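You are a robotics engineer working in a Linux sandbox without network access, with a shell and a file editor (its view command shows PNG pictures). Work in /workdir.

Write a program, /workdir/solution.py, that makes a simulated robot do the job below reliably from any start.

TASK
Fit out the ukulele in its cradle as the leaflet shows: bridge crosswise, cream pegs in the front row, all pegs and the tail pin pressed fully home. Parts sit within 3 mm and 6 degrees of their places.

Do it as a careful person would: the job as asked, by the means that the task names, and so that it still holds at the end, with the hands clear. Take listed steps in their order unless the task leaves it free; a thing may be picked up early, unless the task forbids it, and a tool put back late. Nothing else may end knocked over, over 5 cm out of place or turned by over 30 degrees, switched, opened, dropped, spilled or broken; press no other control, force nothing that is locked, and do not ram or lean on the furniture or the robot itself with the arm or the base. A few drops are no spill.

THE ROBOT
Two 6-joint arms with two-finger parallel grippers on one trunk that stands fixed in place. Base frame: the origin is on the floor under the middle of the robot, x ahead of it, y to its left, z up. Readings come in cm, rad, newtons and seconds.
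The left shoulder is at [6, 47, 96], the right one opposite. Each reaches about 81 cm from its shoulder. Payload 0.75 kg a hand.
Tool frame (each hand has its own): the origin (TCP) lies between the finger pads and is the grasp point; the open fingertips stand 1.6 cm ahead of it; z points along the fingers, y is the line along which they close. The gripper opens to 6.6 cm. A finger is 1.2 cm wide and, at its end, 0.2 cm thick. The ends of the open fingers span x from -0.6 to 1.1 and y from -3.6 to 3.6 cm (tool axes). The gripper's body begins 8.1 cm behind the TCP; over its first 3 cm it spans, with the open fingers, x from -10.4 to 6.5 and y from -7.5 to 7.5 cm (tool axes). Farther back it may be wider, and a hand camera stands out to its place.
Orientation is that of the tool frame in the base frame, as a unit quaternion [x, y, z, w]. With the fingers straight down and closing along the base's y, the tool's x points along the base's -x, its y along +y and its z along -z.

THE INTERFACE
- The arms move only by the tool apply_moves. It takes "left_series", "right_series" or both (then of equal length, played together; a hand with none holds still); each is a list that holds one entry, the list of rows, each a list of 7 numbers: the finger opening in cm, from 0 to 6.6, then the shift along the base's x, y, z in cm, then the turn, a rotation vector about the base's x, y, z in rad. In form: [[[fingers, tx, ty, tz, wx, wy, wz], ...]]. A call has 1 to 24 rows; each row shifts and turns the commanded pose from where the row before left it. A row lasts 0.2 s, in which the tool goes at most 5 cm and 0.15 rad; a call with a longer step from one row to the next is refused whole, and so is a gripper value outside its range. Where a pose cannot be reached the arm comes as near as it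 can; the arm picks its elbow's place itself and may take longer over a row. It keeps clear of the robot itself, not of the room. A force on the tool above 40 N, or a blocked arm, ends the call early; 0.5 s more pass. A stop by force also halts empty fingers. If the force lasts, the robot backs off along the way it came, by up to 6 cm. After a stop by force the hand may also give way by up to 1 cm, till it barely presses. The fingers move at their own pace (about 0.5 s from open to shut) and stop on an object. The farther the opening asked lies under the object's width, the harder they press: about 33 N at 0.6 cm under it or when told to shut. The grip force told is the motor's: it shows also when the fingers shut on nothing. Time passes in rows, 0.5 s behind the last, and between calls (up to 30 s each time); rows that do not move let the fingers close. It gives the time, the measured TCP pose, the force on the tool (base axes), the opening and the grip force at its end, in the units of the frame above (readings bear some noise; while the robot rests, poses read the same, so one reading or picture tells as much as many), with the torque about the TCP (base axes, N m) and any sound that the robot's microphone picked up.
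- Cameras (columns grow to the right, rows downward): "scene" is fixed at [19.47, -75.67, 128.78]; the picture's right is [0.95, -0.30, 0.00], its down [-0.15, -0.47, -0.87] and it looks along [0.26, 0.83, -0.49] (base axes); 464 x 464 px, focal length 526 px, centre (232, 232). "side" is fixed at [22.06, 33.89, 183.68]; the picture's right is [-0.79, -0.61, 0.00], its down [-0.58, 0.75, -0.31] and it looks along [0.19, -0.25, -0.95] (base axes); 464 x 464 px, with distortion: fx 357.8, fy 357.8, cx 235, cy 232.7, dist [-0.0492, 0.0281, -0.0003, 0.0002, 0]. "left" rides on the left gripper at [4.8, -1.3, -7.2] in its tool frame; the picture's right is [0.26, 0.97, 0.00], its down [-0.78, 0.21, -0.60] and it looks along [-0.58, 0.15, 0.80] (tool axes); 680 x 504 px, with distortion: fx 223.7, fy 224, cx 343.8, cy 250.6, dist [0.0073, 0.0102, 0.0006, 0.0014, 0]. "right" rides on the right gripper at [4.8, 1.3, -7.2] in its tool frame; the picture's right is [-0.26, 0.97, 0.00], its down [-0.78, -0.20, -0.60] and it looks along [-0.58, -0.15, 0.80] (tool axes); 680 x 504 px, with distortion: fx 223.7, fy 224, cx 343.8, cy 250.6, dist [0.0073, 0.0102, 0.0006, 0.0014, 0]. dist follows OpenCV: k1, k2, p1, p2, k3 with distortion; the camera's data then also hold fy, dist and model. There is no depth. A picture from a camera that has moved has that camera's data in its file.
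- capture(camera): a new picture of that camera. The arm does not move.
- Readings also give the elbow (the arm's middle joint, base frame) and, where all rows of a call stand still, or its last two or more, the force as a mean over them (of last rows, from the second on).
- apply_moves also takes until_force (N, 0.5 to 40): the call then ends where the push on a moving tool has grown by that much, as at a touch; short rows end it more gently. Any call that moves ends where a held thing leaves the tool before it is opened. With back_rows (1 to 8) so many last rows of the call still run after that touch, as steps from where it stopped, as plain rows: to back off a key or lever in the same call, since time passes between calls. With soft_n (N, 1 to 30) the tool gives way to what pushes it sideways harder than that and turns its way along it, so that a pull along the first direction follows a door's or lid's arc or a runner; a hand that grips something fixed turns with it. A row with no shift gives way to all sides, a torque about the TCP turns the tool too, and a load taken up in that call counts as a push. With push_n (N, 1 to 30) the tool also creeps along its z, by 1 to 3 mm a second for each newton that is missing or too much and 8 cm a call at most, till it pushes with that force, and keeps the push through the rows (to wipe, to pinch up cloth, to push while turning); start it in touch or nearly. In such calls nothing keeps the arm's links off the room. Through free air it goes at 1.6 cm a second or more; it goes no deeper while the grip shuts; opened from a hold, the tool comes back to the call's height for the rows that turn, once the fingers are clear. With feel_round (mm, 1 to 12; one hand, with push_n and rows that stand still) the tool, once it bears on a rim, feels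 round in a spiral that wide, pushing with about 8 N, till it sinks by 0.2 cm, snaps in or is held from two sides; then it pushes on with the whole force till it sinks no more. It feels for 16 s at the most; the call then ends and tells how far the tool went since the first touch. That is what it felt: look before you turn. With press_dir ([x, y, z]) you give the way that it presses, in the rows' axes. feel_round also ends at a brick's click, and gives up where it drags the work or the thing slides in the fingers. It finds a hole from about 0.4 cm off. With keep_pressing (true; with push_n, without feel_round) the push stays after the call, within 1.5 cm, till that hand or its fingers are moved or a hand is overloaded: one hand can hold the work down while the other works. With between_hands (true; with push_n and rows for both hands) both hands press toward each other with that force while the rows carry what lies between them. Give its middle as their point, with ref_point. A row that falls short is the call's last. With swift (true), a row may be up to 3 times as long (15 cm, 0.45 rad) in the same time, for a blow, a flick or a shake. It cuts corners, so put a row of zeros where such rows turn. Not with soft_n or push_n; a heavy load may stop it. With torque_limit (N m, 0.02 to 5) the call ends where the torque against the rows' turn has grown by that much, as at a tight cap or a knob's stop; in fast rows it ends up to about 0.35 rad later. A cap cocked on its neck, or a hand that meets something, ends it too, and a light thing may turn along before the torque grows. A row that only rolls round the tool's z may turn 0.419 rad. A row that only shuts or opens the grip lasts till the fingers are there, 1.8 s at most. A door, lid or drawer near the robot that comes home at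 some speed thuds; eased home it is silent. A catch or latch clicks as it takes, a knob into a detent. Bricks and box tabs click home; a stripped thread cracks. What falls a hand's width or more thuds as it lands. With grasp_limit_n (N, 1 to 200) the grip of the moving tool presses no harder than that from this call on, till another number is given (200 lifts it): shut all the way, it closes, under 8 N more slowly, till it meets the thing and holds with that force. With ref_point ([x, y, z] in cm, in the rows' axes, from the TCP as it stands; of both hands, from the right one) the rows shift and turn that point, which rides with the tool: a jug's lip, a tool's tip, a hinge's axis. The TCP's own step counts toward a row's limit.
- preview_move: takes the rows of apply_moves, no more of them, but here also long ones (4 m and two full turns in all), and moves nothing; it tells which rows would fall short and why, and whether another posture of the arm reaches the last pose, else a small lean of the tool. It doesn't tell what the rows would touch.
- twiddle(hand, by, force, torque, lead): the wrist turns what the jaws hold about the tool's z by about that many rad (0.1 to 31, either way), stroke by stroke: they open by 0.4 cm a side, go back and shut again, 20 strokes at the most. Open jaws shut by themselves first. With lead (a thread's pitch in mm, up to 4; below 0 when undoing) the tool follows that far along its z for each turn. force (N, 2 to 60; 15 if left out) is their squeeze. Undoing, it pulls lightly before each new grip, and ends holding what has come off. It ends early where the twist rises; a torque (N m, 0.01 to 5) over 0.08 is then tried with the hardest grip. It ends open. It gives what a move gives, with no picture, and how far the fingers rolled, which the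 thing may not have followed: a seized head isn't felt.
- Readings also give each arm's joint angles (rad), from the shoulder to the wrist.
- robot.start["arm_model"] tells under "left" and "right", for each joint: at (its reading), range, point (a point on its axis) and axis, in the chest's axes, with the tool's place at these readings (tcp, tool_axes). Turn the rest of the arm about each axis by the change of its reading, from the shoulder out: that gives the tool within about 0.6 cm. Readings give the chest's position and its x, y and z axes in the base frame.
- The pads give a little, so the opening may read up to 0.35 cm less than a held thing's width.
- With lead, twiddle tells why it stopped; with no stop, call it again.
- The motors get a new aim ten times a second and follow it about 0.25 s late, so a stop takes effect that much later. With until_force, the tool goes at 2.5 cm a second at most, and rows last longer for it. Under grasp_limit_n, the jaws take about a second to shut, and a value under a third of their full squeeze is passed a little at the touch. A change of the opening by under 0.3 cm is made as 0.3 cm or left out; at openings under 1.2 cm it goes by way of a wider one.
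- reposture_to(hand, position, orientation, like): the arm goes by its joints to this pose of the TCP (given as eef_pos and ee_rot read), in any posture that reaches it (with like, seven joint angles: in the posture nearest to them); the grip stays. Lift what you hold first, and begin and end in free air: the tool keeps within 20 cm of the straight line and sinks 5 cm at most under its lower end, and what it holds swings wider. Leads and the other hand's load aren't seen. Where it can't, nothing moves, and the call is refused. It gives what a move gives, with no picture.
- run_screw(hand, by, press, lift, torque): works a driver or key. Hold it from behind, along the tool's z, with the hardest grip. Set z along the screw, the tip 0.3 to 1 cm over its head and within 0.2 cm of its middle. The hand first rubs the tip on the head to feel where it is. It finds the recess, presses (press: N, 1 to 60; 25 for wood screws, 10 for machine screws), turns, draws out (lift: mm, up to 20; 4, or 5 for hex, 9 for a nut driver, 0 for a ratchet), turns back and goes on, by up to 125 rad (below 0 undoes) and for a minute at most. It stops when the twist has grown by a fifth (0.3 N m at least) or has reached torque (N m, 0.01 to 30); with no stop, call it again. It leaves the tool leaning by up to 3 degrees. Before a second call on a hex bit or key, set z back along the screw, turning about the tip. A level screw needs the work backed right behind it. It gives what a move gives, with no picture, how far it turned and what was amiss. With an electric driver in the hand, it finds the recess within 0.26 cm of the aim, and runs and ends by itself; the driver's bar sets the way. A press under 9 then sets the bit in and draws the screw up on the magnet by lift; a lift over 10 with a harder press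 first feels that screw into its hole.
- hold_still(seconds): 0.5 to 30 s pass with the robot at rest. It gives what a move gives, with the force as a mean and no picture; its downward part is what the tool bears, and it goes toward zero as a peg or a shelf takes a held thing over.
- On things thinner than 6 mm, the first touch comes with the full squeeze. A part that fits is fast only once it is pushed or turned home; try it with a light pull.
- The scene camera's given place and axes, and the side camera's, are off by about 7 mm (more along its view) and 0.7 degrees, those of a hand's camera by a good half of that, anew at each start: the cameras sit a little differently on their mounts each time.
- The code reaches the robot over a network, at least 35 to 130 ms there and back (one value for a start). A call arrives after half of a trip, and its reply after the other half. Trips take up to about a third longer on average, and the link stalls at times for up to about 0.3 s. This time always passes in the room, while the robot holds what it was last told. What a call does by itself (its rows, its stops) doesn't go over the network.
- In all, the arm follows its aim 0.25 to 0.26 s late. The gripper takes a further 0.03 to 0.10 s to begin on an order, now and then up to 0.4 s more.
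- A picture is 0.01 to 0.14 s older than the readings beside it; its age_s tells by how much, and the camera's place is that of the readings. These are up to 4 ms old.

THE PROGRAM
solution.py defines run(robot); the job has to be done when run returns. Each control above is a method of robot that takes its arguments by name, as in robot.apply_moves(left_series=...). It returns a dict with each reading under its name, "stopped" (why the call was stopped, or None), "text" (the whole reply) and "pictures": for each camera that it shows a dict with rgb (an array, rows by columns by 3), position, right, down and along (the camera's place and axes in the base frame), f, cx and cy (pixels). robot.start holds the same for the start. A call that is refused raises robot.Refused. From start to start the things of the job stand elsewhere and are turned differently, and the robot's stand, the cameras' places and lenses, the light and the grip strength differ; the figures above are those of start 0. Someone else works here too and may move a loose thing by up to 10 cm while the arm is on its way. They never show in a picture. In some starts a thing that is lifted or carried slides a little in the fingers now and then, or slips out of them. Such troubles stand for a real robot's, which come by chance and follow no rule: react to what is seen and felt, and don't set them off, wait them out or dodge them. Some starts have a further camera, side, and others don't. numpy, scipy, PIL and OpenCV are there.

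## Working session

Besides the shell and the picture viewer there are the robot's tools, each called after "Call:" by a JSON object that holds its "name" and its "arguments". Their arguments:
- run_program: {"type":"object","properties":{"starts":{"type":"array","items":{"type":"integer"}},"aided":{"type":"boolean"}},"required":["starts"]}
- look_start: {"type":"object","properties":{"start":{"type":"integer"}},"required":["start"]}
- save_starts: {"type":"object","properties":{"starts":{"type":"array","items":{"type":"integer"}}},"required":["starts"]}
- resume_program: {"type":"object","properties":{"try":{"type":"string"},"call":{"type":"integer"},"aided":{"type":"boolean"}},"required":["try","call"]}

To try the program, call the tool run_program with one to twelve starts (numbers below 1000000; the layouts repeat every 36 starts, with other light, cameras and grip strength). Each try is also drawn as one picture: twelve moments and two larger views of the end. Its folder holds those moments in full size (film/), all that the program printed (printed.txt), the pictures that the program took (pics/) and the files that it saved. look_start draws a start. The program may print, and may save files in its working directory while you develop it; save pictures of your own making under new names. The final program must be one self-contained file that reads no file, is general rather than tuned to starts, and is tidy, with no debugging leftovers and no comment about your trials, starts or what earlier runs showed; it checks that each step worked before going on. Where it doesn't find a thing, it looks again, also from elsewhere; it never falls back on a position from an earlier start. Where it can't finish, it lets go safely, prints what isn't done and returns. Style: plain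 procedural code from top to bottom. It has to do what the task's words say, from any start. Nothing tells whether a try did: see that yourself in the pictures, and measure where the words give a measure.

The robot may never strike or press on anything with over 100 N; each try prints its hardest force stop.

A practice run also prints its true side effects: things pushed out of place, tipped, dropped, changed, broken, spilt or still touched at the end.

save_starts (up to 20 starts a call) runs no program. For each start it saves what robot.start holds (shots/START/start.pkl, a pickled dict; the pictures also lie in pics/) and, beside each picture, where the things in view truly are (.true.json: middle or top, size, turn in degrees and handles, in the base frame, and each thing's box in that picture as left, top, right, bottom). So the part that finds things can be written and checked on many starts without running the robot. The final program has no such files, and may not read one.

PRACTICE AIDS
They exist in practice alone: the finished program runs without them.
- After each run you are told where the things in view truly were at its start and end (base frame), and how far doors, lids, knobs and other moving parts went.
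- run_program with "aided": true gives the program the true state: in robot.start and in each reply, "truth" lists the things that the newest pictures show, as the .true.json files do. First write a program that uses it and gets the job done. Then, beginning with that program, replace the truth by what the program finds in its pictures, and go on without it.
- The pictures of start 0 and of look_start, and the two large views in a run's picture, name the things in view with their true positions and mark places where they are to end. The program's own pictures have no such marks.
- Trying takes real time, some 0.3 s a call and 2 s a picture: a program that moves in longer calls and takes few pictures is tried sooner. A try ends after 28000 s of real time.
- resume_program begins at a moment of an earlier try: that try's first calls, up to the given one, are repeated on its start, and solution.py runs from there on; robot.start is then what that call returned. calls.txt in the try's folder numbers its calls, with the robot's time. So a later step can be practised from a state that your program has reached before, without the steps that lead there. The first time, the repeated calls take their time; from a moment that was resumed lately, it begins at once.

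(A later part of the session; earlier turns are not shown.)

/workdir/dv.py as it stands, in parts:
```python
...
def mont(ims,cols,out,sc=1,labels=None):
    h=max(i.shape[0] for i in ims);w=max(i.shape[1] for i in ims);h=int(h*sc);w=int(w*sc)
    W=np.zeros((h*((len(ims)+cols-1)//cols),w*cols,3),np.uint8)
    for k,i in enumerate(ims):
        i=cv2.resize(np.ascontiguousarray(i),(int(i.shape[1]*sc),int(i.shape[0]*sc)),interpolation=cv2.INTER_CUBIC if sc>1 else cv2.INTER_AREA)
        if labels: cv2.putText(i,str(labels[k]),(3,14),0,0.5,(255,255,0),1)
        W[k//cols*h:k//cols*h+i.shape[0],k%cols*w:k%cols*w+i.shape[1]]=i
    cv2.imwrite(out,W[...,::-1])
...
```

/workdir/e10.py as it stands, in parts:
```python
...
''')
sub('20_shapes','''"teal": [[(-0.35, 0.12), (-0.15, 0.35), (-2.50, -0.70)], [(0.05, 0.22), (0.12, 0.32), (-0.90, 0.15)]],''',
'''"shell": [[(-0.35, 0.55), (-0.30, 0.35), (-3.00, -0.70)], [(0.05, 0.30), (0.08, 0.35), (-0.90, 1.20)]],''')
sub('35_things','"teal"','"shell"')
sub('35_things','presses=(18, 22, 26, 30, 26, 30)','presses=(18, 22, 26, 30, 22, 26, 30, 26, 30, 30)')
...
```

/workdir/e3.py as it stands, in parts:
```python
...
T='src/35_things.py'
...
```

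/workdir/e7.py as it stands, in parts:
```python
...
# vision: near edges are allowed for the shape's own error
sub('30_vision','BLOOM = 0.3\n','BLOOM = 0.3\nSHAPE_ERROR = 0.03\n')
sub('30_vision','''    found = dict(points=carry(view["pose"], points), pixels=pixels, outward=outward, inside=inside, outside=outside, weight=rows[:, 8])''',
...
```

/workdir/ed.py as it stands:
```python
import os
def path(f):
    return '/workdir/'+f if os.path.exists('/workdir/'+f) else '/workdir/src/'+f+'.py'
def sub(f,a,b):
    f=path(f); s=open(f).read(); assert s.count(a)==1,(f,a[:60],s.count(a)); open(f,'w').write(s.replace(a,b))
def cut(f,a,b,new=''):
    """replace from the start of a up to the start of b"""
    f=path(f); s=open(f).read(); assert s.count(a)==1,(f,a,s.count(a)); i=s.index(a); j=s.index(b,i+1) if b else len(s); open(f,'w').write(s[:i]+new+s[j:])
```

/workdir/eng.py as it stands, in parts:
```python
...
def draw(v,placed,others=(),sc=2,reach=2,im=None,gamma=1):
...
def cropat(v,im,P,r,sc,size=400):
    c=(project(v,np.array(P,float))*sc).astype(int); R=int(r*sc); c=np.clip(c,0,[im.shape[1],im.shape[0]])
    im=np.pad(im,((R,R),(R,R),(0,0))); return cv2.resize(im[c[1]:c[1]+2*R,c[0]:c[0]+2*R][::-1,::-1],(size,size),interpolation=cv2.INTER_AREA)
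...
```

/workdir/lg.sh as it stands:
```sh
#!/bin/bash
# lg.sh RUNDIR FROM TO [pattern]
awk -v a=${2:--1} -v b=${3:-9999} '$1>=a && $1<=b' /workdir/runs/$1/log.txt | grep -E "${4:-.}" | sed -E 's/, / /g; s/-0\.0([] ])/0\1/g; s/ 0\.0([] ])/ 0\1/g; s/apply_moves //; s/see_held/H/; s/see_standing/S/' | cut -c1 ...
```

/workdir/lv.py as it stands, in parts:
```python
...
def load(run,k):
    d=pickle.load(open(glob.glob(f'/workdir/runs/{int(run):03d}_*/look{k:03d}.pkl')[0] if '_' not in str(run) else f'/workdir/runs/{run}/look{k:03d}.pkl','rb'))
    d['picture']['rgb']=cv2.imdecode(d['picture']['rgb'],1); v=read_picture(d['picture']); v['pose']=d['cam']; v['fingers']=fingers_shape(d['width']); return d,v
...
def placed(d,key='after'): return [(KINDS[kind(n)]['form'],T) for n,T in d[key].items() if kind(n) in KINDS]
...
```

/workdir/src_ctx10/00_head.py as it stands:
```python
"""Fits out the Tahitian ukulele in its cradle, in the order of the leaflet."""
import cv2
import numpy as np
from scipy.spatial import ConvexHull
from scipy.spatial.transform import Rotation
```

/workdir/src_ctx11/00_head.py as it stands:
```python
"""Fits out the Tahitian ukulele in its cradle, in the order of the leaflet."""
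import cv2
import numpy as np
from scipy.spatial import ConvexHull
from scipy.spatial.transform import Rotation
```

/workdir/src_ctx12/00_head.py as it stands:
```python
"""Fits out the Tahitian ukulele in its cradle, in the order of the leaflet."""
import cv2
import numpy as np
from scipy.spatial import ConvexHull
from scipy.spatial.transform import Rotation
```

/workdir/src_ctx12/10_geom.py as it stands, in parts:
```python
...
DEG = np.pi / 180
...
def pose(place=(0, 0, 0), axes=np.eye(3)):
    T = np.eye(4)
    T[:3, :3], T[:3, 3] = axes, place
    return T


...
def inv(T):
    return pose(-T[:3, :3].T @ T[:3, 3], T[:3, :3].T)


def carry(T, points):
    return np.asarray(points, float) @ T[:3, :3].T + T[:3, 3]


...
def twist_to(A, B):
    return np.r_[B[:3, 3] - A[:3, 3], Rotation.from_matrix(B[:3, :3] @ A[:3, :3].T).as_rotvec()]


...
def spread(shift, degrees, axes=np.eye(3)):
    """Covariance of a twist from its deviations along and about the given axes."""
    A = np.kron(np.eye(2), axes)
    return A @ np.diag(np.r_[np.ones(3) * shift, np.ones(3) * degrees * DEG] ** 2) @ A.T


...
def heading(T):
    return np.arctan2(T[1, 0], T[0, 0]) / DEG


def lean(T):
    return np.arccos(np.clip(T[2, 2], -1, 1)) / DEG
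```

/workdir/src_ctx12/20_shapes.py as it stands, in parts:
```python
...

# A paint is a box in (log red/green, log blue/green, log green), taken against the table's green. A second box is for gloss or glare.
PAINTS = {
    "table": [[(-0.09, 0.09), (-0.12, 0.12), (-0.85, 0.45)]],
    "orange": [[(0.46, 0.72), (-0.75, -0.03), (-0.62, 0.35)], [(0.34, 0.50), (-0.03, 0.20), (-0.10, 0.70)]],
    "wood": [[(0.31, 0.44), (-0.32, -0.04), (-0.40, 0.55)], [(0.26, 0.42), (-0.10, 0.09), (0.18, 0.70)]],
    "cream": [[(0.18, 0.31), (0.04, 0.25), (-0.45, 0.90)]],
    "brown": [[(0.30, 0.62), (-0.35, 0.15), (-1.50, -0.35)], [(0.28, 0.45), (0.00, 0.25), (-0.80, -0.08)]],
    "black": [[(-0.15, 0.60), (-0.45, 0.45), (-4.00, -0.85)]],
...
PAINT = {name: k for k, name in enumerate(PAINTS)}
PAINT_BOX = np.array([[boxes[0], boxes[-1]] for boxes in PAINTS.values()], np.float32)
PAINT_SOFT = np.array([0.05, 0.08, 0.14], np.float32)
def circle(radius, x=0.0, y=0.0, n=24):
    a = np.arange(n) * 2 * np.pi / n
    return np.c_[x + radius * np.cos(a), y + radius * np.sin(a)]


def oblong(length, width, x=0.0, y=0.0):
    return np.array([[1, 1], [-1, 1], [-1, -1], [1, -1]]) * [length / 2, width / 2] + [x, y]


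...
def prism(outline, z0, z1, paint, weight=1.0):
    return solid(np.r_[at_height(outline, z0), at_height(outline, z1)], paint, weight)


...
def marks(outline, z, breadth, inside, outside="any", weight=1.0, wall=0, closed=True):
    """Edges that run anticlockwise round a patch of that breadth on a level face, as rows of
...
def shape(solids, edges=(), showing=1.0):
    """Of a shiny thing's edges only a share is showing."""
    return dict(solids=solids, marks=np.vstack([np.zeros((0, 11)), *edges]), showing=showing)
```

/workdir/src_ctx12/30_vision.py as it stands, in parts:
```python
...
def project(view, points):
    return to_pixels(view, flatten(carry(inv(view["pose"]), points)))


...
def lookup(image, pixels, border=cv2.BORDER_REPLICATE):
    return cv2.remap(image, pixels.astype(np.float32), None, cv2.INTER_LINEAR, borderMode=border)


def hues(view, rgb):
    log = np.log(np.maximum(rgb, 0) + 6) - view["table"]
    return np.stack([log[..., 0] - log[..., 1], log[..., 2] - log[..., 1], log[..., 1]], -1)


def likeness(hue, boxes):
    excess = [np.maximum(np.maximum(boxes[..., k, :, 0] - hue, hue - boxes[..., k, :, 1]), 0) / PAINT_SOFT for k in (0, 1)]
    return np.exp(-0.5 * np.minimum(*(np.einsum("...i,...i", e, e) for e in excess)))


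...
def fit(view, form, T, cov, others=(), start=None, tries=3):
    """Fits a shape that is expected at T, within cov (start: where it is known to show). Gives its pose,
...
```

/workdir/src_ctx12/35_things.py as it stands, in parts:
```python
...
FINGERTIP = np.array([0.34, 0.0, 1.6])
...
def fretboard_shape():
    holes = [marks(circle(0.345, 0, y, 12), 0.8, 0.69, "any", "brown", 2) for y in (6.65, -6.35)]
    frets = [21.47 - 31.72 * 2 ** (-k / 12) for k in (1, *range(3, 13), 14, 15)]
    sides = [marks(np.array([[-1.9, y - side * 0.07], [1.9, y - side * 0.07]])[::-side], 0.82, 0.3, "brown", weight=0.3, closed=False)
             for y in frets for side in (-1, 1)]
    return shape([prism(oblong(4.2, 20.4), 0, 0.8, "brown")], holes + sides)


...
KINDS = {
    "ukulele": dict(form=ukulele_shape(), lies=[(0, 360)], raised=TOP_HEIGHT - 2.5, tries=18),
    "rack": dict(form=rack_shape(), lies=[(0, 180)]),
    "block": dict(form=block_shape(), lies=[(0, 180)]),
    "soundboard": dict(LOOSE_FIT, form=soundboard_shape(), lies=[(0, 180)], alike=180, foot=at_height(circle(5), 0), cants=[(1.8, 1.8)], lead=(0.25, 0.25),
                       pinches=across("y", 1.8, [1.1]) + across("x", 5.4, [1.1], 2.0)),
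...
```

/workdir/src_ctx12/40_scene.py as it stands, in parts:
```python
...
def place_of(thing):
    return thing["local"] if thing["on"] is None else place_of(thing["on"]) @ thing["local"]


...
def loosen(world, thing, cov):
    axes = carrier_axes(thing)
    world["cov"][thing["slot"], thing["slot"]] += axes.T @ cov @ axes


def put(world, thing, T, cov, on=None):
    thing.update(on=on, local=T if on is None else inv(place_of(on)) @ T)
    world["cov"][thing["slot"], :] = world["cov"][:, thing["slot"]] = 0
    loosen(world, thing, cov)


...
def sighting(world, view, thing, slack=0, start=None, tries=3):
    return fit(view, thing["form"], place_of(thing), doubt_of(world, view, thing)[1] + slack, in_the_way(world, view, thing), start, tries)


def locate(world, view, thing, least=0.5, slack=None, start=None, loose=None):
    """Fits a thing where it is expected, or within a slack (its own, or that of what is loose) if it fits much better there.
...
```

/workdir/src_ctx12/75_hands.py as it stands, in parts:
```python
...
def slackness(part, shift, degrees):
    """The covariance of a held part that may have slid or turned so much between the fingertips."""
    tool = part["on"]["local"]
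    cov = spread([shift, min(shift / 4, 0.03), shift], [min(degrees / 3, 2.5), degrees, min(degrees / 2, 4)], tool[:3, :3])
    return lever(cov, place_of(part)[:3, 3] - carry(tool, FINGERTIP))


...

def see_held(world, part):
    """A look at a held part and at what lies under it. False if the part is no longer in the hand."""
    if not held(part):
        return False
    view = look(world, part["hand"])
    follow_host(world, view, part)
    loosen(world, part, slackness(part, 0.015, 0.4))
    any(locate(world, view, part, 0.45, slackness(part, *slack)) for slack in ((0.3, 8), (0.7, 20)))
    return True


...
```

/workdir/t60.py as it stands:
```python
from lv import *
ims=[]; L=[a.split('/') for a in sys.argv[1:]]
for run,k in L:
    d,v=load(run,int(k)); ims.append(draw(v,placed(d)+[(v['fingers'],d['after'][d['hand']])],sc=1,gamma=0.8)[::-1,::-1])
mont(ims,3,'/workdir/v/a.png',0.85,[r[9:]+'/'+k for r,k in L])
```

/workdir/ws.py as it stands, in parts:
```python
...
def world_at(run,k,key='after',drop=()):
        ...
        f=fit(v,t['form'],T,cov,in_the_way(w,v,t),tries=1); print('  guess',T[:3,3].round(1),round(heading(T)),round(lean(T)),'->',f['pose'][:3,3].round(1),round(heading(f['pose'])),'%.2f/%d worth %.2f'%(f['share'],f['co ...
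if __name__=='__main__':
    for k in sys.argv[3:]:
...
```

```bash
cd /workdir && ls runs/036_start203 | grep -v look; ./lg.sh 036_start203 -1 8 | cut -c1-150; ./lg.sh 036_start203 58 64; python3 - <<'E'
import json,glob
for f in sorted(glob.glob('shots/23/*.true.json'))+sorted(glob.glob('shots/23/pics/*.true.json')):
    print(f)
    d=json.load(open(f))
    for t in (d if isinstance(d,list) else d.get('things',d)):
        print('  ',str(t)[:160])
    break
E
```

```text
calls.txt
film
film.png
log.txt
moves.pkl
pics
printed.txt
sends.pkl
solution.py
7 survey 20
8 S True [67.7 44.91 74.05] uku 0.00/0 sou 0.80/311 sou 0.80/311
58 inspect fretboard True proud 0.76 +0.42 +0.34 h -0.33 -0.14 r -12.5 +13.7 -0.4 uku 0.86/289 fre 0.32/121 fre 0.75/206
59 fit_part ===== fretboard False 284 calls; now 339 t 566.9 cpu 159.34 wall 703.04
62 survey 6
62 survey 0
62 survey 0
62 find nut True [47.55 49.68 74.04] 0.0
63 fit_part ===== nut False 8 calls; now 347 t 587.9 cpu 168.41 wall 726.93
64 S True [44.06 42.8 74.54] uku 0.68/89 blo 0.95/280 sad 0.93/37
shots/23/pics/000_left.true.json
   {'name': 'round soundboard', 'centre': [66.5, 45.1, 74.9], 'size': [10.0, 10.0, 1.8], 'yaw': -33.0, 'tilt': 0, 'foot_top_z': [74.0, 75.8], 'box': [387, 270, 422
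   {'name': 'cream bone saddle', 'centre': [44.0, 43.5, 75.4], 'size': [0.4, 4.4, 1.9], 'yaw': -90.0, 'tilt': 0, 'foot_top_z': [74.5, 76.4], 'box': [438, 202, 453,
   {'name': 'black string nut', 'centre': [47.4, 50.6, 74.9], 'size': [0.8, 3.6, 1.8], 'yaw': -1.0, 'tilt': 0, 'foot_top_z': [74.0, 75.8], 'box': [454, 226, 473, 2
   {'name': 'dark fretboard', 'centre': [43.2, 6.3, 75.2], 'size': [20.4, 4.2, 0.9], 'yaw': -82.0, 'tilt': 0, 'foot_top_z': [74.8, 75.7], 'box': [187, 151, 318, 18
   {'name': 'shell medallion', 'centre': [45.3, 30.2, 74.7], 'size': [2.8, 2.8, 1.4], 'yaw': -36.0, 'tilt': 0, 'foot_top_z': [74.0, 75.4], 'box': [375, 198, 390, 2
   {'name': 'shell medallion', 'centre': [44.6, -9.8, 74.7], 'size': [2.8, 2.8, 1.4], 'yaw': -68.0, 'tilt': 0, 'foot_top_z': [74.0, 75.4], 'box': [137, 144, 164, 1
   {'name': 'cream tuning peg', 'centre': [42.0, -15.5, 76.3], 'size': [1.6, 1.6, 3.9], 'yaw': -90.0, 'tilt': 0, 'foot_top_z': [74.4, 78.3], 'box': [68, 121, 99, 1
   {'name': 'cream tuning peg', 'centre': [42.0, -20.5, 76.3], 'size': [1.6, 1.6, 3.9], 'yaw': -90.0, 'tilt': 0, 'foot_top_z': [74.4, 78.3], 'box': [10, 108, 50, 1
   {'name': 'cream tuning peg', 'centre': [42.0, -25.5, 76.3], 'size': [1.6, 1.6, 3.9], 'yaw': -90.0, 'tilt': 0, 'foot_top_z': [74.4, 78.3], 'box': [-18, 97, -8, 1
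   {'name': 'cream tuning peg', 'centre': [42.0, -30.5, 76.3], 'size': [1.6, 1.6, 3.9], 'yaw': -90.0, 'tilt': 0, 'foot_top_z': [74.4, 78.3]}
   {'name': 'black tuning peg', 'centre': [47.5, -15.5, 76.3], 'size': [1.6, 1.6, 3.9], 'yaw': -90.0, 'tilt': 0, 'foot_top_z': [74.4, 78.3], 'box': [89, 162, 114, 
   {'name': 'black tuning peg', 'centre': [47.5, -20.5, 76.3], 'size': [1.6, 1.6, 3.9], 'yaw': -90.0, 'tilt': 0, 'foot_top_z': [74.4, 78.3], 'box': [41, 153, 72, 1
   {'name': 'black tuning peg', 'centre': [47.5, -25.5, 76.3], 'size': [1.6, 1.6, 3.9], 'yaw': -90.0, 'tilt': 0, 'foot_top_z': [74.4, 78.3], 'box': [-14, 142, 24, 
   {'name': 'black tuning peg', 'centre': [47.5, -30.5, 76.3], 'size': [1.6, 1.6, 3.9], 'yaw': -90.0, 'tilt': 0, 'foot_top_z': [74.4, 78.3]}
   {'name': 'brass tail pin', 'centre': [44.7, -35.5, 76.0], 'size': [1.8, 1.8, 3.2], 'yaw': -90.0, 'tilt': 0, 'foot_top_z': [74.4, 77.6]}
   {'name': 'ukulele body', 'centre': [61.0, 4.3, 76.9], 'size': [57.5, 16.8, 3.5], 'yaw': -90.0, 'tilt': 0, 'foot_top_z': [75.2, 78.7], 'box': [248, 230, 376, 292
```

```bash
cd /workdir && python3 - <<'E'
from lv import *
for k in (6,15,58,59,60,61,62,63):
    d,v=load('036_start203',k)
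    print(k,d['hand'],{n:(T[:3,3].round(1).tolist(),round(heading(T)),round(lean(T))) for n,T in d['after'].items() if n in ('nut','fretboard','ukulele','block','left')})
E
```

```text
6 right {'left': ([36.3, 45.9, 101.8], 179, 180), 'ukulele': ([61.4, 21.8, 77.8], -1, 0), 'block': ([44.8, 40.4, 74.0], -1, 0), 'fretboard': ([43.3, 6.1, 74.8], 6, 1)}
15 left {'left': ([60.8, 22.0, 84.1], -180, 149), 'ukulele': ([61.2, 22.0, 77.8], -1, 0), 'block': ([44.3, 40.3, 74.0], -1, 0), 'fretboard': ([43.2, 6.0, 74.8], 7, 1)}
58 left {'left': ([60.7, 9.5, 84.4], 86, 154), 'ukulele': ([60.9, 21.5, 77.8], -1, 0), 'block': ([44.1, 39.8, 74.0], 0, 0), 'fretboard': ([61.2, 0.3, 78.5], -1, 19)}
59 left {'left': ([42.3, 5.7, 96.4], 158, 178), 'ukulele': ([60.9, 21.5, 77.8], -1, 0), 'block': ([44.0, 39.8, 74.0], 0, 0), 'fretboard': ([61.2, 0.3, 78.5], -1, 18)}
60 left {'left': ([48.2, 9.7, 98.0], 159, 165), 'ukulele': ([60.9, 21.5, 77.8], -1, 0), 'block': ([44.0, 39.8, 74.0], 0, 0), 'fretboard': ([61.2, 0.3, 78.5], -1, 18)}
61 left {'left': ([41.9, 5.2, 96.2], 156, 179), 'ukulele': ([60.9, 21.5, 77.8], -1, 0), 'block': ([44.0, 39.8, 74.0], 0, 0), 'fretboard': ([61.2, 0.3, 78.5], -1, 18)}
62 left {'left': ([43.9, 35.5, 97.7], 171, 178), 'ukulele': ([60.9, 21.5, 77.8], -1, 0), 'block': ([44.0, 39.8, 74.0], 0, 0), 'fretboard': ([61.2, 0.3, 78.5], -1, 19), 'nut': ([47.5, 49.7, 74.0], -91, 0)}
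63 left {'left': ([42.3, 5.4, 96.0], 156, 178), 'ukulele': ([60.9, 21.5, 77.8], -1, 0), 'block': ([44.0, 39.8, 74.0], 0, 0), 'fretboard': ([61.2, 0.3, 78.5], -1, 19), 'nut': ([47.6, 49.7, 74.0], -91, 0)}
```

```bash
cd /workdir && rm -f v/a.png; python3 t60.py 036_start203/18 036_start203/19 036_start203/22 036_start203/47 036_start203/58 036_start203/60
```

```text
(no output)
```

View /workdir/v/a.png

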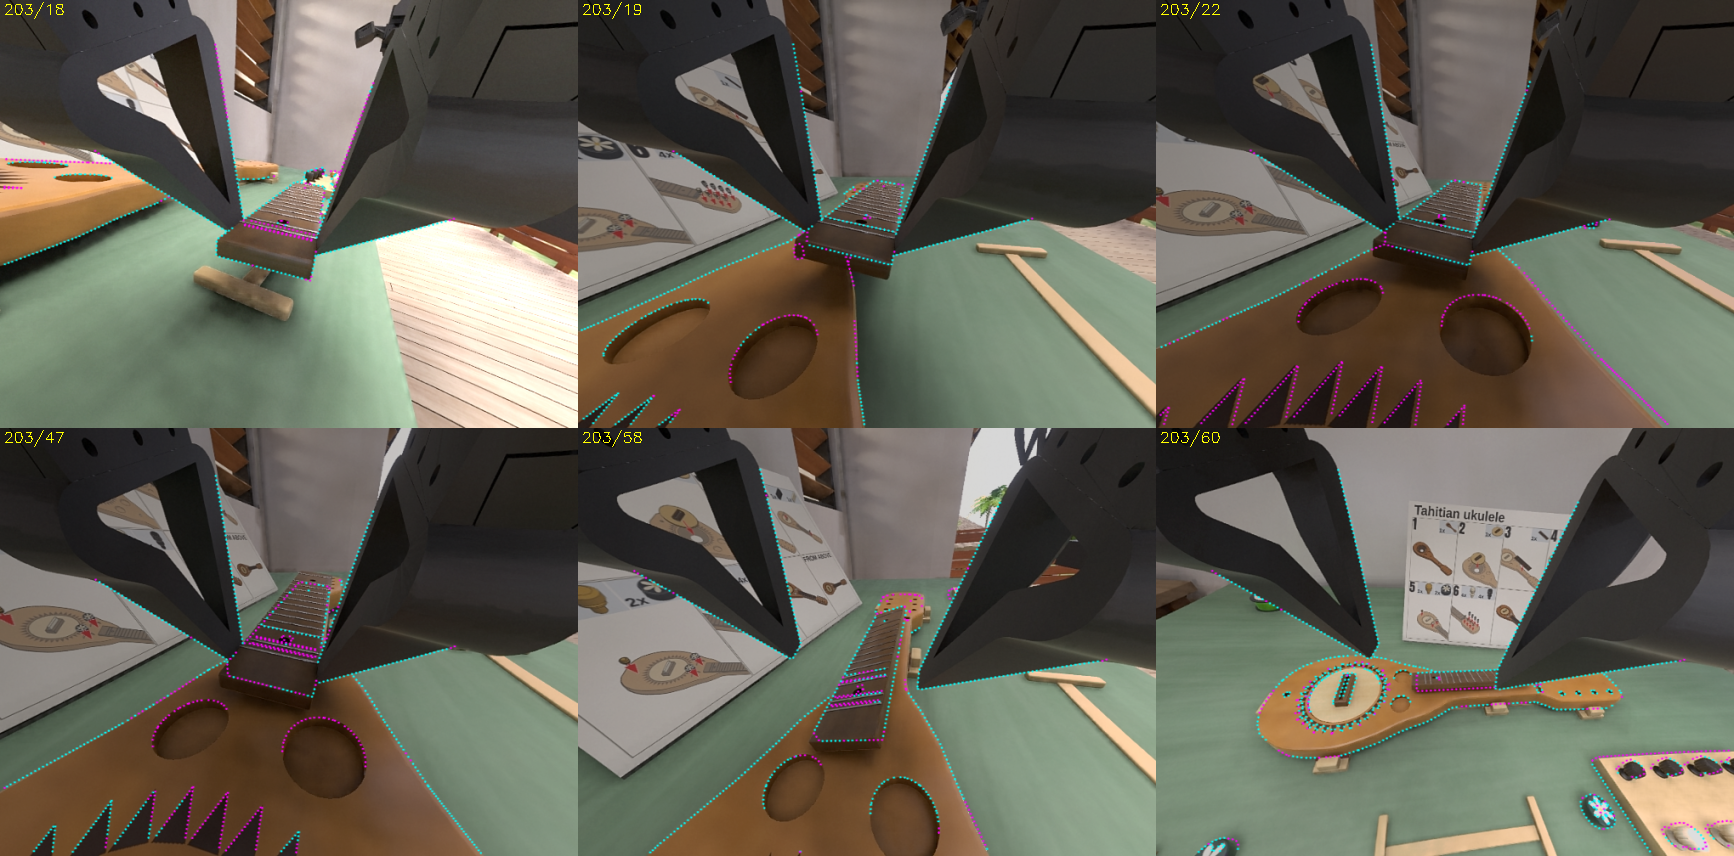

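```bash
cd /workdir && cat eng.py | head -40; cat eng0.py | head -60
```

```text
import sys,glob,time; sys.path.insert(0,'/workdir')
for _f in sorted(glob.glob('/workdir/src/[0-7]*.py')): exec(compile(open(_f).read(),_f,'exec'))
from dv import *
np.set_printoptions(precision=3,suppress=True,linewidth=170)
def vw(p):
    v=read_picture(p); R,t=camof(p); u,_,w=np.linalg.svd(R); v['pose']=pose(t,u@w); return v
def draw(v,placed,others=(),sc=2,reach=2,im=None,gamma=1):
    if im is None: im=cv2.resize((255*(v["rgb"]/255)**gamma).clip(0,255).astype(np.uint8),None,fx=sc,fy=sc,interpolation=cv2.INTER_CUBIC)
    s=edge_samples(v,placed,others,step=max(1.2,5/sc))
    if len(s['pixels']):
        o,q=find_edges(v,s,reach)
        for p,oo,qq in zip(s['pixels'],o,q):
            c=(0,255,255) if qq>0.25 and abs(oo)<1 else (255,0,255)
            cv2.circle(im,tuple(int(x) for x in np.round(((p+0.5)*sc-0.5)*16)),10,c,-1,cv2.LINE_AA,4)
    return im
def cropat(v,im,P,r,sc,size=400):
    c=(project(v,np.array(P,float))*sc).astype(int); R=int(r*sc); c=np.clip(c,0,[im.shape[1],im.shape[0]])
    im=np.pad(im,((R,R),(R,R),(0,0))); return cv2.resize(im[c[1]:c[1]+2*R,c[0]:c[0]+2*R][::-1,::-1],(size,size),interpolation=cv2.INTER_AREA)
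def ortho2(v,xr,yr,z,s,T=np.eye(4)):
    ys=np.arange(yr[1],yr[0],-1/s); xs=np.arange(xr[1],xr[0],-1/s)
    Y,X=np.meshgrid(ys,xs); P=carry(T,np.stack([X,Y,0*X+z],-1)); uv=project(v,P).astype(np.float32)
    uv[carry(inv(v['pose']),P)[...,2]<0.5]=-9
    return cv2.remap(v['rgb'],uv,None,cv2.INTER_CUBIC).clip(0,255).astype(np.uint8)
from scipy.spatial import cKDTree
def ba(build,P,free,items,reaches=(4,3,2,2),psig=0.5,say=True,eps=0.02):
    """items: list of dict(view, T, cov, others, [tie]); build(P)->shape (or build(P,item)). Refines P and each T."""
    P=dict(P); P0=dict(P); n=len(free)
    for it in items: it.setdefault('T0',it['T'].copy())
    for reach in reaches:
        H=np.eye(n)/psig**2; g=np.array([(P0[k]-P[k])/psig**2 for k in free]); keep=[]; res=[]
        bb=(lambda P,it:build(P,it)) if build.__code__.co_argcount==2 else None
        if not bb: base=build(P); pert=[build({**P,k:P[k]+eps}) for k in free]
        for it in items:
            v=it['view'];T=it['T']
            if bb: base=bb(P,it); pert=[bb({**P,k:P[k]+eps},it) for k in free]
            s=edge_samples(v,[(base,T)],it.get('others',()),step=2)
            if len(s['pixels'])<8: keep.append(None); continue
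            o,q=find_edges(v,s,reach); J=np.einsum('ni,nij->nj',s['outward'],pixel_rates(v,s['points'],T[:3,3]))
            K=np.zeros((len(o),n))
            for j,f in enumerate(pert):
import sys; sys.path.insert(0,'/workdir')
exec(open('/workdir/src/00_head.py').read()); exec(open('/workdir/src/10_geom.py').read())
from dv import *
def table_ref(rgb):
    L=np.log(rgb[::4,::4].astype(np.float32)+6)
    g=L[...,1]-0.5*(L[...,0]+L[...,2])
    m=(g>0.15)&(L[...,1]>L[...,0]+0.05)&(rgb[::4,::4,1]>40)
    return np.median(L[m],0),m.mean()
```

```bash
cd /workdir && cat > t66.py <<'E'
"""replays the in-hand tracking of a part: t66.py NAME RUNS..."""
from ws import *
import re
def held_looks(run,name):
    seqs=[];cur=[];L=open(f'/workdir/runs/{run}/log.txt').read().split('\n')
    on=False;lastH=None
    for l in L:
        p=l.split()
        if len(p)<2: continue
        if p[1]=='see_held':
            lastH=int(p[0])
            if on and lastH not in cur: cur.append(lastH)
        if p[1]=='pick':
            on=l.split(' ',2)[2].startswith(name+' True')
            if on: cur=[lastH]; seqs.append(cur)
        if p[1] in('fit_part','inspect'): on=False
    return seqs
def replay(run,name,ks,form=None,verbose=False):
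    out=[];local=None
    for k in ks:
        w,v,D=world_at(run,k); t=w['things'][name]; arm=v['arm']; put(w,arm,arm['local'],spread(1e-3,1e-2))
        if form is not None: t['form']=form
        if local is None:
            local=inv(D['before'][D['hand']])@D['before'][name]; put(w,t,arm['local']@local,np.zeros((6,6)),arm); loosen(w,t,slackness(t,0.1,2))
        else:
            put(w,t,arm['local']@local,np.zeros((6,6)),arm); w['cov'][t['slot'],t['slot']]=cov
        loosen(w,t,slackness(t,0.015,0.4)); a=sighting(w,v,t)
        ok=any(locate(w,v,t,0.45,slackness(t,*s)) for s in ((0.3,8),(0.7,20)))
        b=sighting(w,v,t,start=place_of(t))
        d=twist_to(inv(t['local'])@pose(FINGERTIP),inv(local)@pose(FINGERTIP)); local=t['local']; cov=w['cov'][t['slot'],t['slot']].copy()
        out.append((k,a['share'],b['share'],b['count'],np.linalg.norm(d[:3]),np.linalg.norm(d[3:])/DEG))
    return out
def tell(out): return ' '.join('%d:%.2f'%(k,b)+('' if s<0.2 and r<2.5 else '(J%.1f/%.0f from %.2f)'%(s,r,a)) for k,a,b,c,s,r in out)
if __name__=='__main__':
    for run in sys.argv[2:]:
        for ks in held_looks(run,sys.argv[1]): print(run[4:],tell(replay(run,sys.argv[1],ks[:12])),flush=True)
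E
python3 t66.py fretboard 036_start203 031_start104
python3 - <<'E'
from ed import *
sub('35_things','''    holes = [marks(circle(0.345, 0, y, 12), 0.8, 0.69, "any", "brown", 2) for y in (6.65, -6.35)]
    frets = [21.47 - 31.72 * 2 ** (-k / 12) for k in (1, *range(3, 13), 14, 15)]
    sides = [marks(np.array([[-1.9, y - side * 0.07], [1.9, y - side * 0.07]])[::-side], 0.82, 0.3, "brown", weight=0.3, closed=False)
             for y in frets for side in (-1, 1)]
    return shape([prism(oblong(4.2, 20.4), 0, 0.8, "brown")], holes + sides)''','''    holes = [marks(circle(0.356, 0, y, 12), 0.86, 0.69, "any", "brown", 2) for y in (6.65, -6.39)]
    frets = [21.36 - 31.56 * 2 ** (-k / 12) for k in (1, *range(3, 13), 14, 15)]
    sides = [marks(np.array([[-1.9, y - side * 0.055], [1.9, y - side * 0.055]])[::-side], 0.915, 0.3, "brown", weight=0.3, closed=False)
             for y in frets for side in (-1, 1)]
    return shape([prism(oblong(4.19, 20.42, 0, 0.03), 0, 0.8, "brown")], holes + sides)''')
E
echo new; python3 t66.py fretboard 036_start203 031_start104
```

```text
start203 18:0.75 19:0.82(J1.1/0 from 0.53) 20:0.69 21:0.75 22:0.80 23:0.73 24:0.69(J0.2/1 from 0.62) 25:0.69 26:0.77(J0.1/6 from 0.69) 27:0.79 28:0.65(J0.2/6 from 0.31) 29:0.66(J0.6/8 from 0.56)
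start203 34:0.82 35:0.55 36:0.54 37:0.74(J1.1/1 from 0.51) 38:0.82 39:0.78 40:0.71(J0.0/4 from 0.54) 41:0.69 42:0.73(J0.1/5 from 0.55) 43:0.73 44:0.71(J0.2/11 from 0.58) 45:0.73
start104 16:0.71(J0.2/2 from 0.69) 17:0.48 18:0.59 19:0.72(J1.0/2 from 0.53) 20:0.69 21:0.80(J0.1/4 from 0.43) 22:0.73 23:0.69 24:0.78 25:0.63(J0.2/4 from 0.33) 26:0.75 27:0.66
start104 41:0.74 42:0.53 43:0.56 44:0.59(J0.1/3 from 0.51) 45:0.50 46:0.58
new
start203 18:0.83 19:0.59 20:0.58 21:0.57 22:0.53 23:0.55 24:0.51(J0.0/4 from 0.35) 25:0.53 26:0.73(J0.9/3 from 0.38) 27:0.79 28:0.68(J0.3/1 from 0.37) 29:0.92(J0.6/8 from 0.49)
start203 34:0.85 35:0.62 36:0.54 37:0.56 38:0.56 39:0.51 40:0.49(J0.0/4 from 0.32) 41:0.57 42:0.37 43:0.71(J1.0/5 from 0.37) 44:0.73(J0.1/4 from 0.50) 45:0.74
start104 16:0.71(J0.2/1 from 0.70) 17:0.59 18:0.62 19:0.56 20:0.62 21:0.57(J0.1/4 from 0.36) 22:0.59 23:0.78(J0.9/2 from 0.46) 24:0.75 25:0.72(J0.1/4 from 0.44) 26:0.81 27:0.69
start104 41:0.80 42:0.61 43:0.61 44:0.57 45:0.51 46:0.56
```

```bash
cd /workdir && cat > t67.py <<'E'
from t66 import *
ims=[];lab=[]
for run,k0,k in [('036_start203',18,18),('036_start203',18,19),('036_start203',18,22),('031_start104',16,16),('031_start104',16,17),('031_start104',16,20)]:
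    w,v0,D0=world_at(run,k0); local=inv(D0['after'][D0['hand']])@D0['after']['fretboard']
    w,v,D=world_at(run,k); A=D['after'][D['hand']]; form=KINDS['fretboard']['form']; others=[(v['fingers'],A)]
    f=fit(v,form,A@local,spread(0.03,0.5),others,start=A@local); F=f['pose']
    im=draw(v,[(form,F)],others,sc=4,gamma=0.55); ims.append(cropat(v,im,carry(F,[0,6,0.8]),75,4,600)); lab.append('%s/%d %.2f'%(run[9:],k,f['share']))
    for P in ([0,10.24,0.4],[0,9.2,0.8],[0,11.5,-0.9],[2.8,8,-0.9],[-2.8,8,-0.9]):
        px=project(v,carry(F,P)); print(run,k,P,hues(v,lookup(cv2.GaussianBlur(v['rgb'],(0,0),1),px[None,None]))[0,0].round(2))
mont(ims,3,'/workdir/v/a.png',1,lab)
E
rm -f v/a.png; python3 t67.py
```

```text
036_start203 18 [0, 10.24, 0.4] [ 0.31 -0.12 -0.91]
036_start203 18 [0, 9.2, 0.8] [ 0.48 -0.03 -0.69]
036_start203 18 [0, 11.5, -0.9] [ 0.15 -0.09 -1.35]
036_start203 18 [2.8, 8, -0.9] [ 0.35 -0.17 -0.87]
036_start203 18 [-2.8, 8, -0.9] [-0.    0.02  0.46]
036_start203 19 [0, 10.24, 0.4] [ 0.61 -0.38 -1.7 ]
036_start203 19 [0, 9.2, 0.8] [ 0.42 -0.01 -1.13]
036_start203 19 [0, 11.5, -0.9] [ 0.63 -0.48 -1.31]
036_start203 19 [2.8, 8, -0.9] [ 0.63 -0.4  -1.68]
036_start203 19 [-2.8, 8, -0.9] [-0.02 -0.01 -0.1 ]
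036_start203 22 [0, 10.24, 0.4] [ 0.63 -0.31 -2.04]
036_start203 22 [0, 9.2, 0.8] [ 0.4  -0.03 -1.19]
036_start203 22 [0, 11.5, -0.9] [ 0.61 -0.48 -1.1 ]
036_start203 22 [2.8, 8, -0.9] [ 0.61 -0.38 -1.91]
036_start203 22 [-2.8, 8, -0.9] [ 0.55 -0.28 -1.1 ]
031_start104 16 [0, 10.24, 0.4] [ 0.47 -0.38 -1.03]
031_start104 16 [0, 9.2, 0.8] [ 0.41  0.05 -0.57]
031_start104 16 [0, 11.5, -0.9] [ 0.4  -0.13  0.02]
031_start104 16 [2.8, 8, -0.9] [ 0.48 -0.33 -0.82]
031_start104 16 [-2.8, 8, -0.9] [-0.02  0.01  0.19]
031_start104 17 [0, 10.24, 0.4] [ 0.65 -0.55 -1.38]
031_start104 17 [0, 9.2, 0.8] [ 0.39  0.04 -0.79]
031_start104 17 [0, 11.5, -0.9] [ 0.64 -0.52 -0.73]
031_start104 17 [2.8, 8, -0.9] [ 0.62 -0.61 -1.23]
031_start104 17 [-2.8, 8, -0.9] [-0.01  0.02 -0.01]
031_start104 20 [0, 10.24, 0.4] [ 0.68 -0.48 -1.47]
031_start104 20 [0, 9.2, 0.8] [ 0.37  0.   -0.77]
031_start104 20 [0, 11.5, -0.9] [ 0.66 -0.55 -0.77]
031_start104 20 [2.8, 8, -0.9] [ 0.62 -0.48 -1.24]
031_start104 20 [-2.8, 8, -0.9] [ 0.61 -0.41 -0.55]
```

View /workdir/v/a.png

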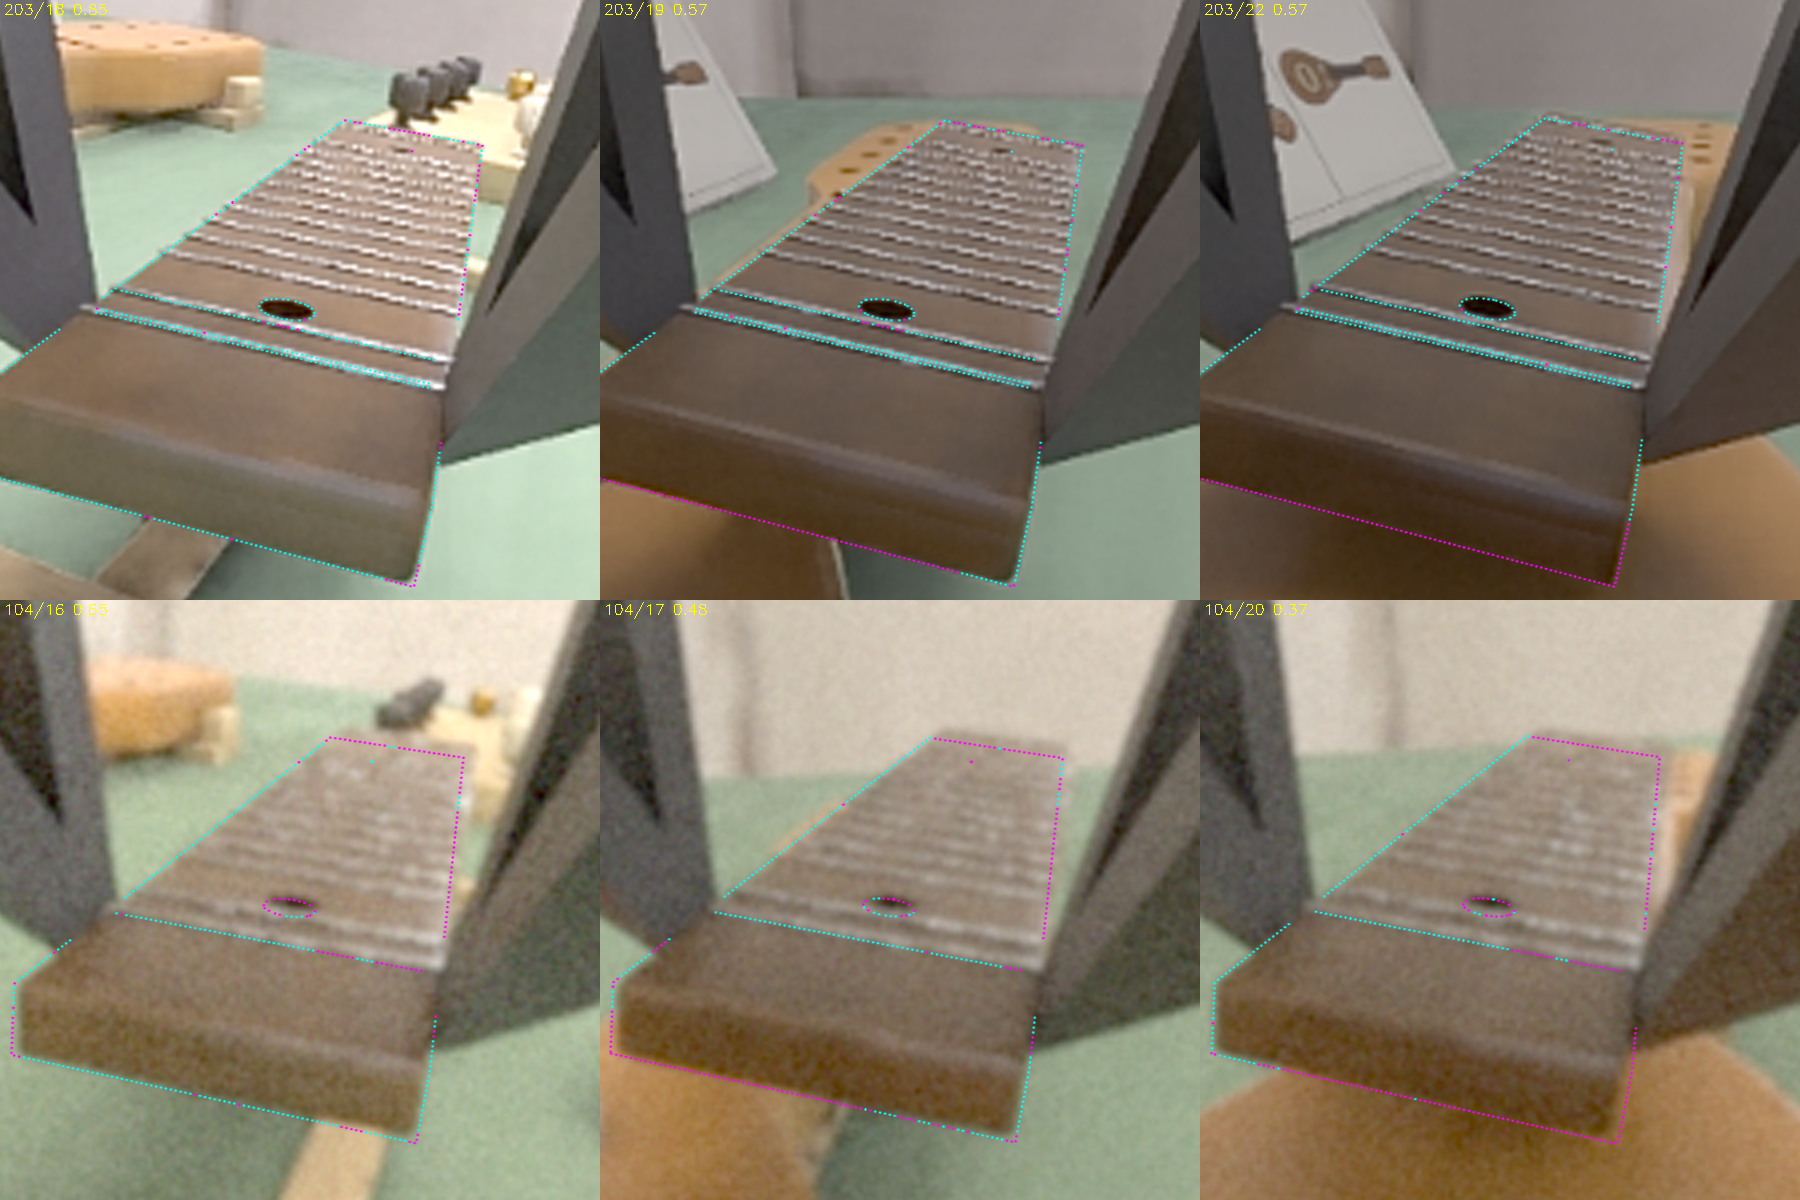

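```bash
cd /workdir && python3 - <<'E'
from ed import *
sub('20_shapes','taken against the table\'s green. A second box is for gloss or glare.','taken against the table\'s green.\n# Further boxes are for gloss or glare, and for shade.')
sub('20_shapes','''[(0.34, 0.50), (-0.03, 0.20), (-0.10, 0.70)]],''','''[(0.34, 0.50), (-0.03, 0.20), (-0.10, 0.70)], [(0.54, 0.72), (-0.75, -0.20), (-1.90, -0.60)]],''')
sub('20_shapes','''[(0.28, 0.45), (0.00, 0.25), (-0.80, -0.08)]],''','''[(0.28, 0.45), (0.00, 0.25), (-0.80, -0.08)], [(0.50, 0.72), (-0.62, -0.20), (-2.40, -1.35)]],''')
sub('20_shapes','np.array([[boxes[0], boxes[-1]] for boxes in PAINTS.values()], np.float32)','np.array([(3 * boxes)[:3] for boxes in PAINTS.values()], np.float32)')
sub('30_vision','''/ PAINT_SOFT for k in (0, 1)]
    return np.exp(-0.5 * np.minimum(*(np.einsum("...i,...i", e, e) for e in excess)))''','''/ PAINT_SOFT for k in range(3)]
    return np.exp(-0.5 * np.min([np.einsum("...i,...i", e, e) for e in excess], axis=0))''')
E
python3 t66.py fretboard 036_start203 031_start104; rm -f v/a.png; python3 t60.py 036_start203/20 036_start203/22 036_start203/38 027_start67/53 031_start104/20 036_start203/47
```

```text
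start203 18:0.82 19:0.81 20:0.81 21:0.72 22:0.74 23:0.78 24:0.71(J0.0/4 from 0.45) 25:0.72 26:0.62 27:0.85 28:0.55(J0.5/1 from 0.31) 29:0.58
start203 34:0.87 35:0.85 36:0.81 37:0.74 38:0.77 39:0.73 40:0.64(J0.0/4 from 0.40) 41:0.78 42:0.50 43:0.77(J0.1/5 from 0.57) 44:0.76(J0.1/3 from 0.57) 45:0.84
start104 16:0.71(J0.2/1 from 0.70) 17:0.70 18:0.78 19:0.70 20:0.80 21:0.74(J0.0/4 from 0.49) 22:0.72 23:0.64 24:0.76 25:0.72(J0.1/4 from 0.38) 26:0.79 27:0.73
start104 41:0.80 42:0.70 43:0.73 44:0.71 45:0.65 46:0.73
```

View /workdir/v/a.png

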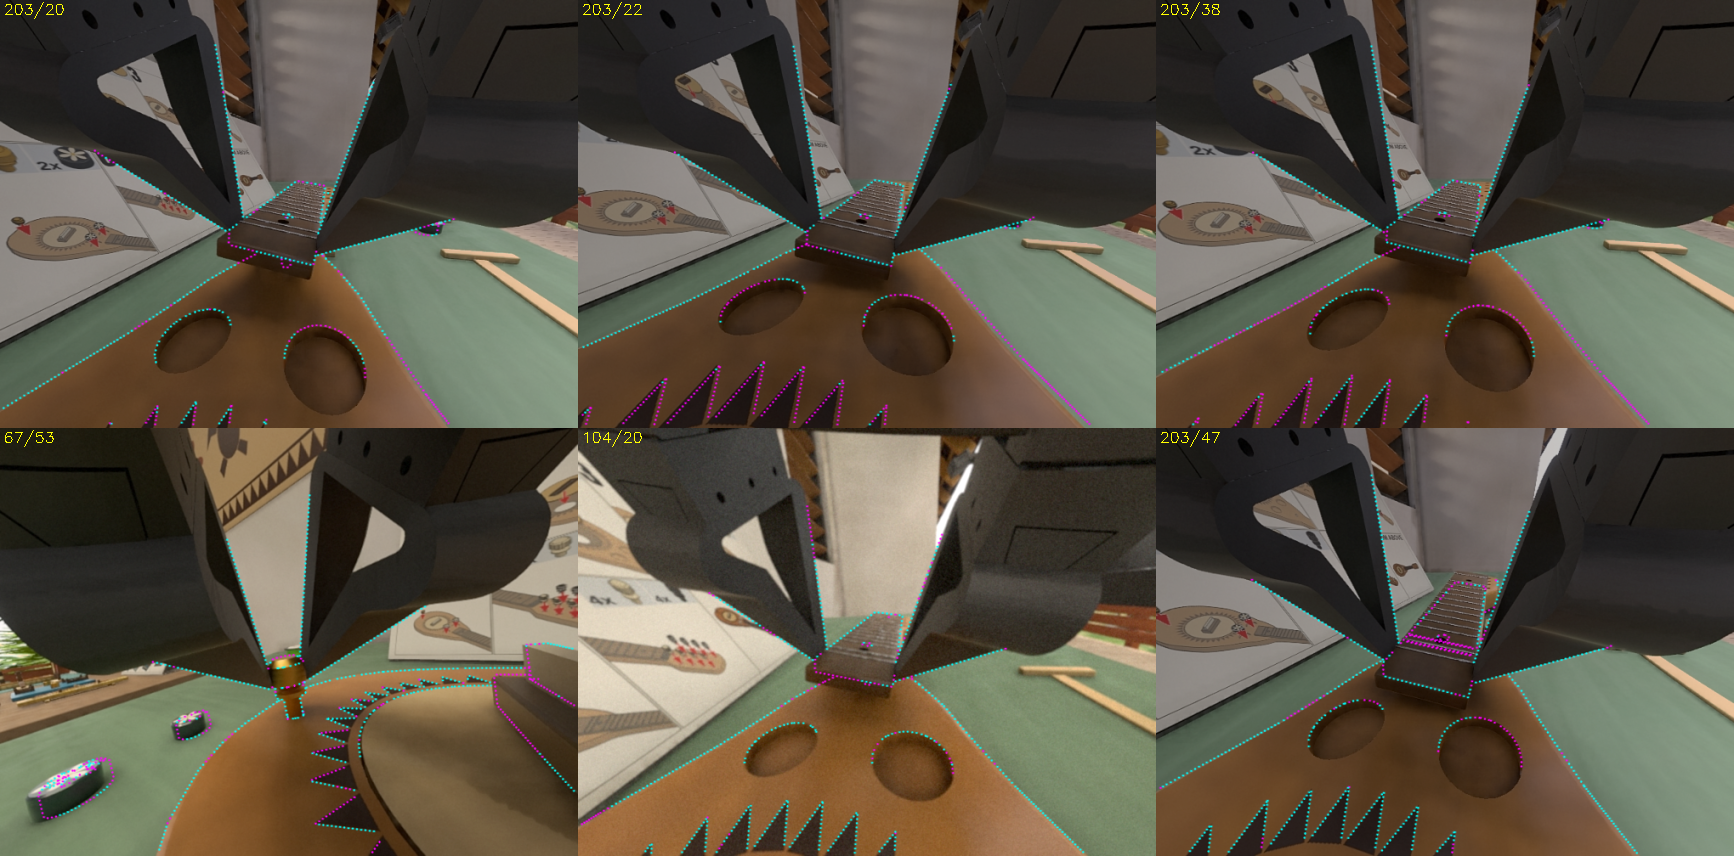

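```bash
cd /workdir && cat t35.py; cat > t68.py <<'E'
from ws import *
import random
random.seed(1); F=sorted(glob.glob('runs/03[16]_*/look*.pkl')); F=random.sample(F,160)+[f'runs/036_start203/look{k:03d}.pkl' for k in (20,21,22,23,24,38,39,40,41)]
old=[];new=[];dif=[]
for f in F:
    run,k=f.split('/')[1],int(f[-7:-4]); d,v=load(run,k); fs=[x for x in d['fits'] if x[0]=='ukulele']
    if not fs or 'ukulele' not in d['before'] or fs[0][3]['count']<100: continue
    _,T,cov,r=fs[0]; v['pose']=d['before'][d['hand']]@inv(d['after'][d['hand']])@d['cam']
    # the pose the camera had when the fit was made is unknown: use the relative pose found
    v['pose']=d['cam']; T=d['after']['ukulele']; form=KINDS['ukulele']['form']
    others=[(v['fingers'],d['after'][d['hand']])]+[(fo,X) for fo,X in placed(d) if fo is not form]
    g=fit(v,form,T,cov,others); old.append(max(x[3]['share'] for x in fs[:2])); new.append(g['share'])
    P=carry(d['after'][d['hand']],FINGERTIP); dif.append(np.linalg.norm(carry(g['pose']@inv(T),P)-P))
    if abs(old[-1]-new[-1])>0.1 or dif[-1]>0.1: print(run,k,'%.2f -> %.2f/%d moved %.2f'%(old[-1],new[-1],g['count'],dif[-1]))
print(len(old),np.mean(old),np.mean(new),np.percentile(dif,[50,90]))
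E
(python3 t68.py > /tmp/a.txt &  python3 t35.py reg > /tmp/b.txt 2>&1; wait); cat /tmp/a.txt; tail -30 /tmp/b.txt
```

```text
from ws import *
if sys.argv[1]=='ghost':
    for run,name,ks in (('021_start19','nut',(48,52,54,55,70,73,80,82,83)),('021_start14','medallion 1',(75,76,79,82)),('021_start19','medallion 1',(128,129,130,131,132))):
        for k in ks:
            w,v,D=world_at(run,k,drop=(name,)); w['begun']=True; t=w['things'][name]; t['hand']=v['arm']
            r=search(w,v,t); print(run,k,r,*((place_of(t)[:3,3].round(2),round(lean(place_of(t))),in_seat(t),'%.2f'%sighting(w,v,t)['share']) if r else ()))
else:
    for run in sys.argv[2:]:
        for k in range(8):
            D,_=load(run,k); new=[n for n in D['after'] if n not in D['before'] and kind(n) in('soundboard','fretboard','nut','medallion','rack','block')]
            out=''
            for n in new:
                drop=[n]+[m for m in D['after'] if (n=='rack' and ('peg' in m or 'pin' in m)) or (n=='block' and m=='saddle') or (n=='medallion 1' and m=='medallion 2' and m in new)]
                w,v,D=world_at(run,k,drop=drop); t=w['things'][n]; cr=standing_out(v,t['form'],D['after'][n]); r=search(w,v,t)
                out+=' %s %s c%.2f'%(n[:3],'%.1f'%np.linalg.norm(place_of(t)[:3,3]-D['after'][n][:3,3]) if r else 'MISS',cr)
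            if out: print(run[4:],k,out)
031_start100 116 0.86 -> 0.87/142 moved 0.13
036_start203 139 0.67 -> 0.71/106 moved 0.12
031_start100 104 0.46 -> 0.49/144 moved 0.28
036_start203 57 0.57 -> 0.91/486 moved 0.03
036_start203 80 0.54 -> 0.54/128 moved 0.35
036_start203 20 0.35 -> 0.84/359 moved 0.09
036_start203 21 0.21 -> 0.90/417 moved 0.07
036_start203 22 0.14 -> 0.94/565 moved 0.05
036_start203 23 0.16 -> 0.91/470 moved 0.09
036_start203 24 0.13 -> 0.95/598 moved 0.06
036_start203 38 0.19 -> 0.90/448 moved 0.08
036_start203 39 0.18 -> 0.91/446 moved 0.09
036_start203 40 0.12 -> 0.96/637 moved 0.13
036_start203 41 0.14 -> 0.92/510 moved 0.10
134 0.8160550519622928 0.8737997041579508 [0.007 0.068]
```

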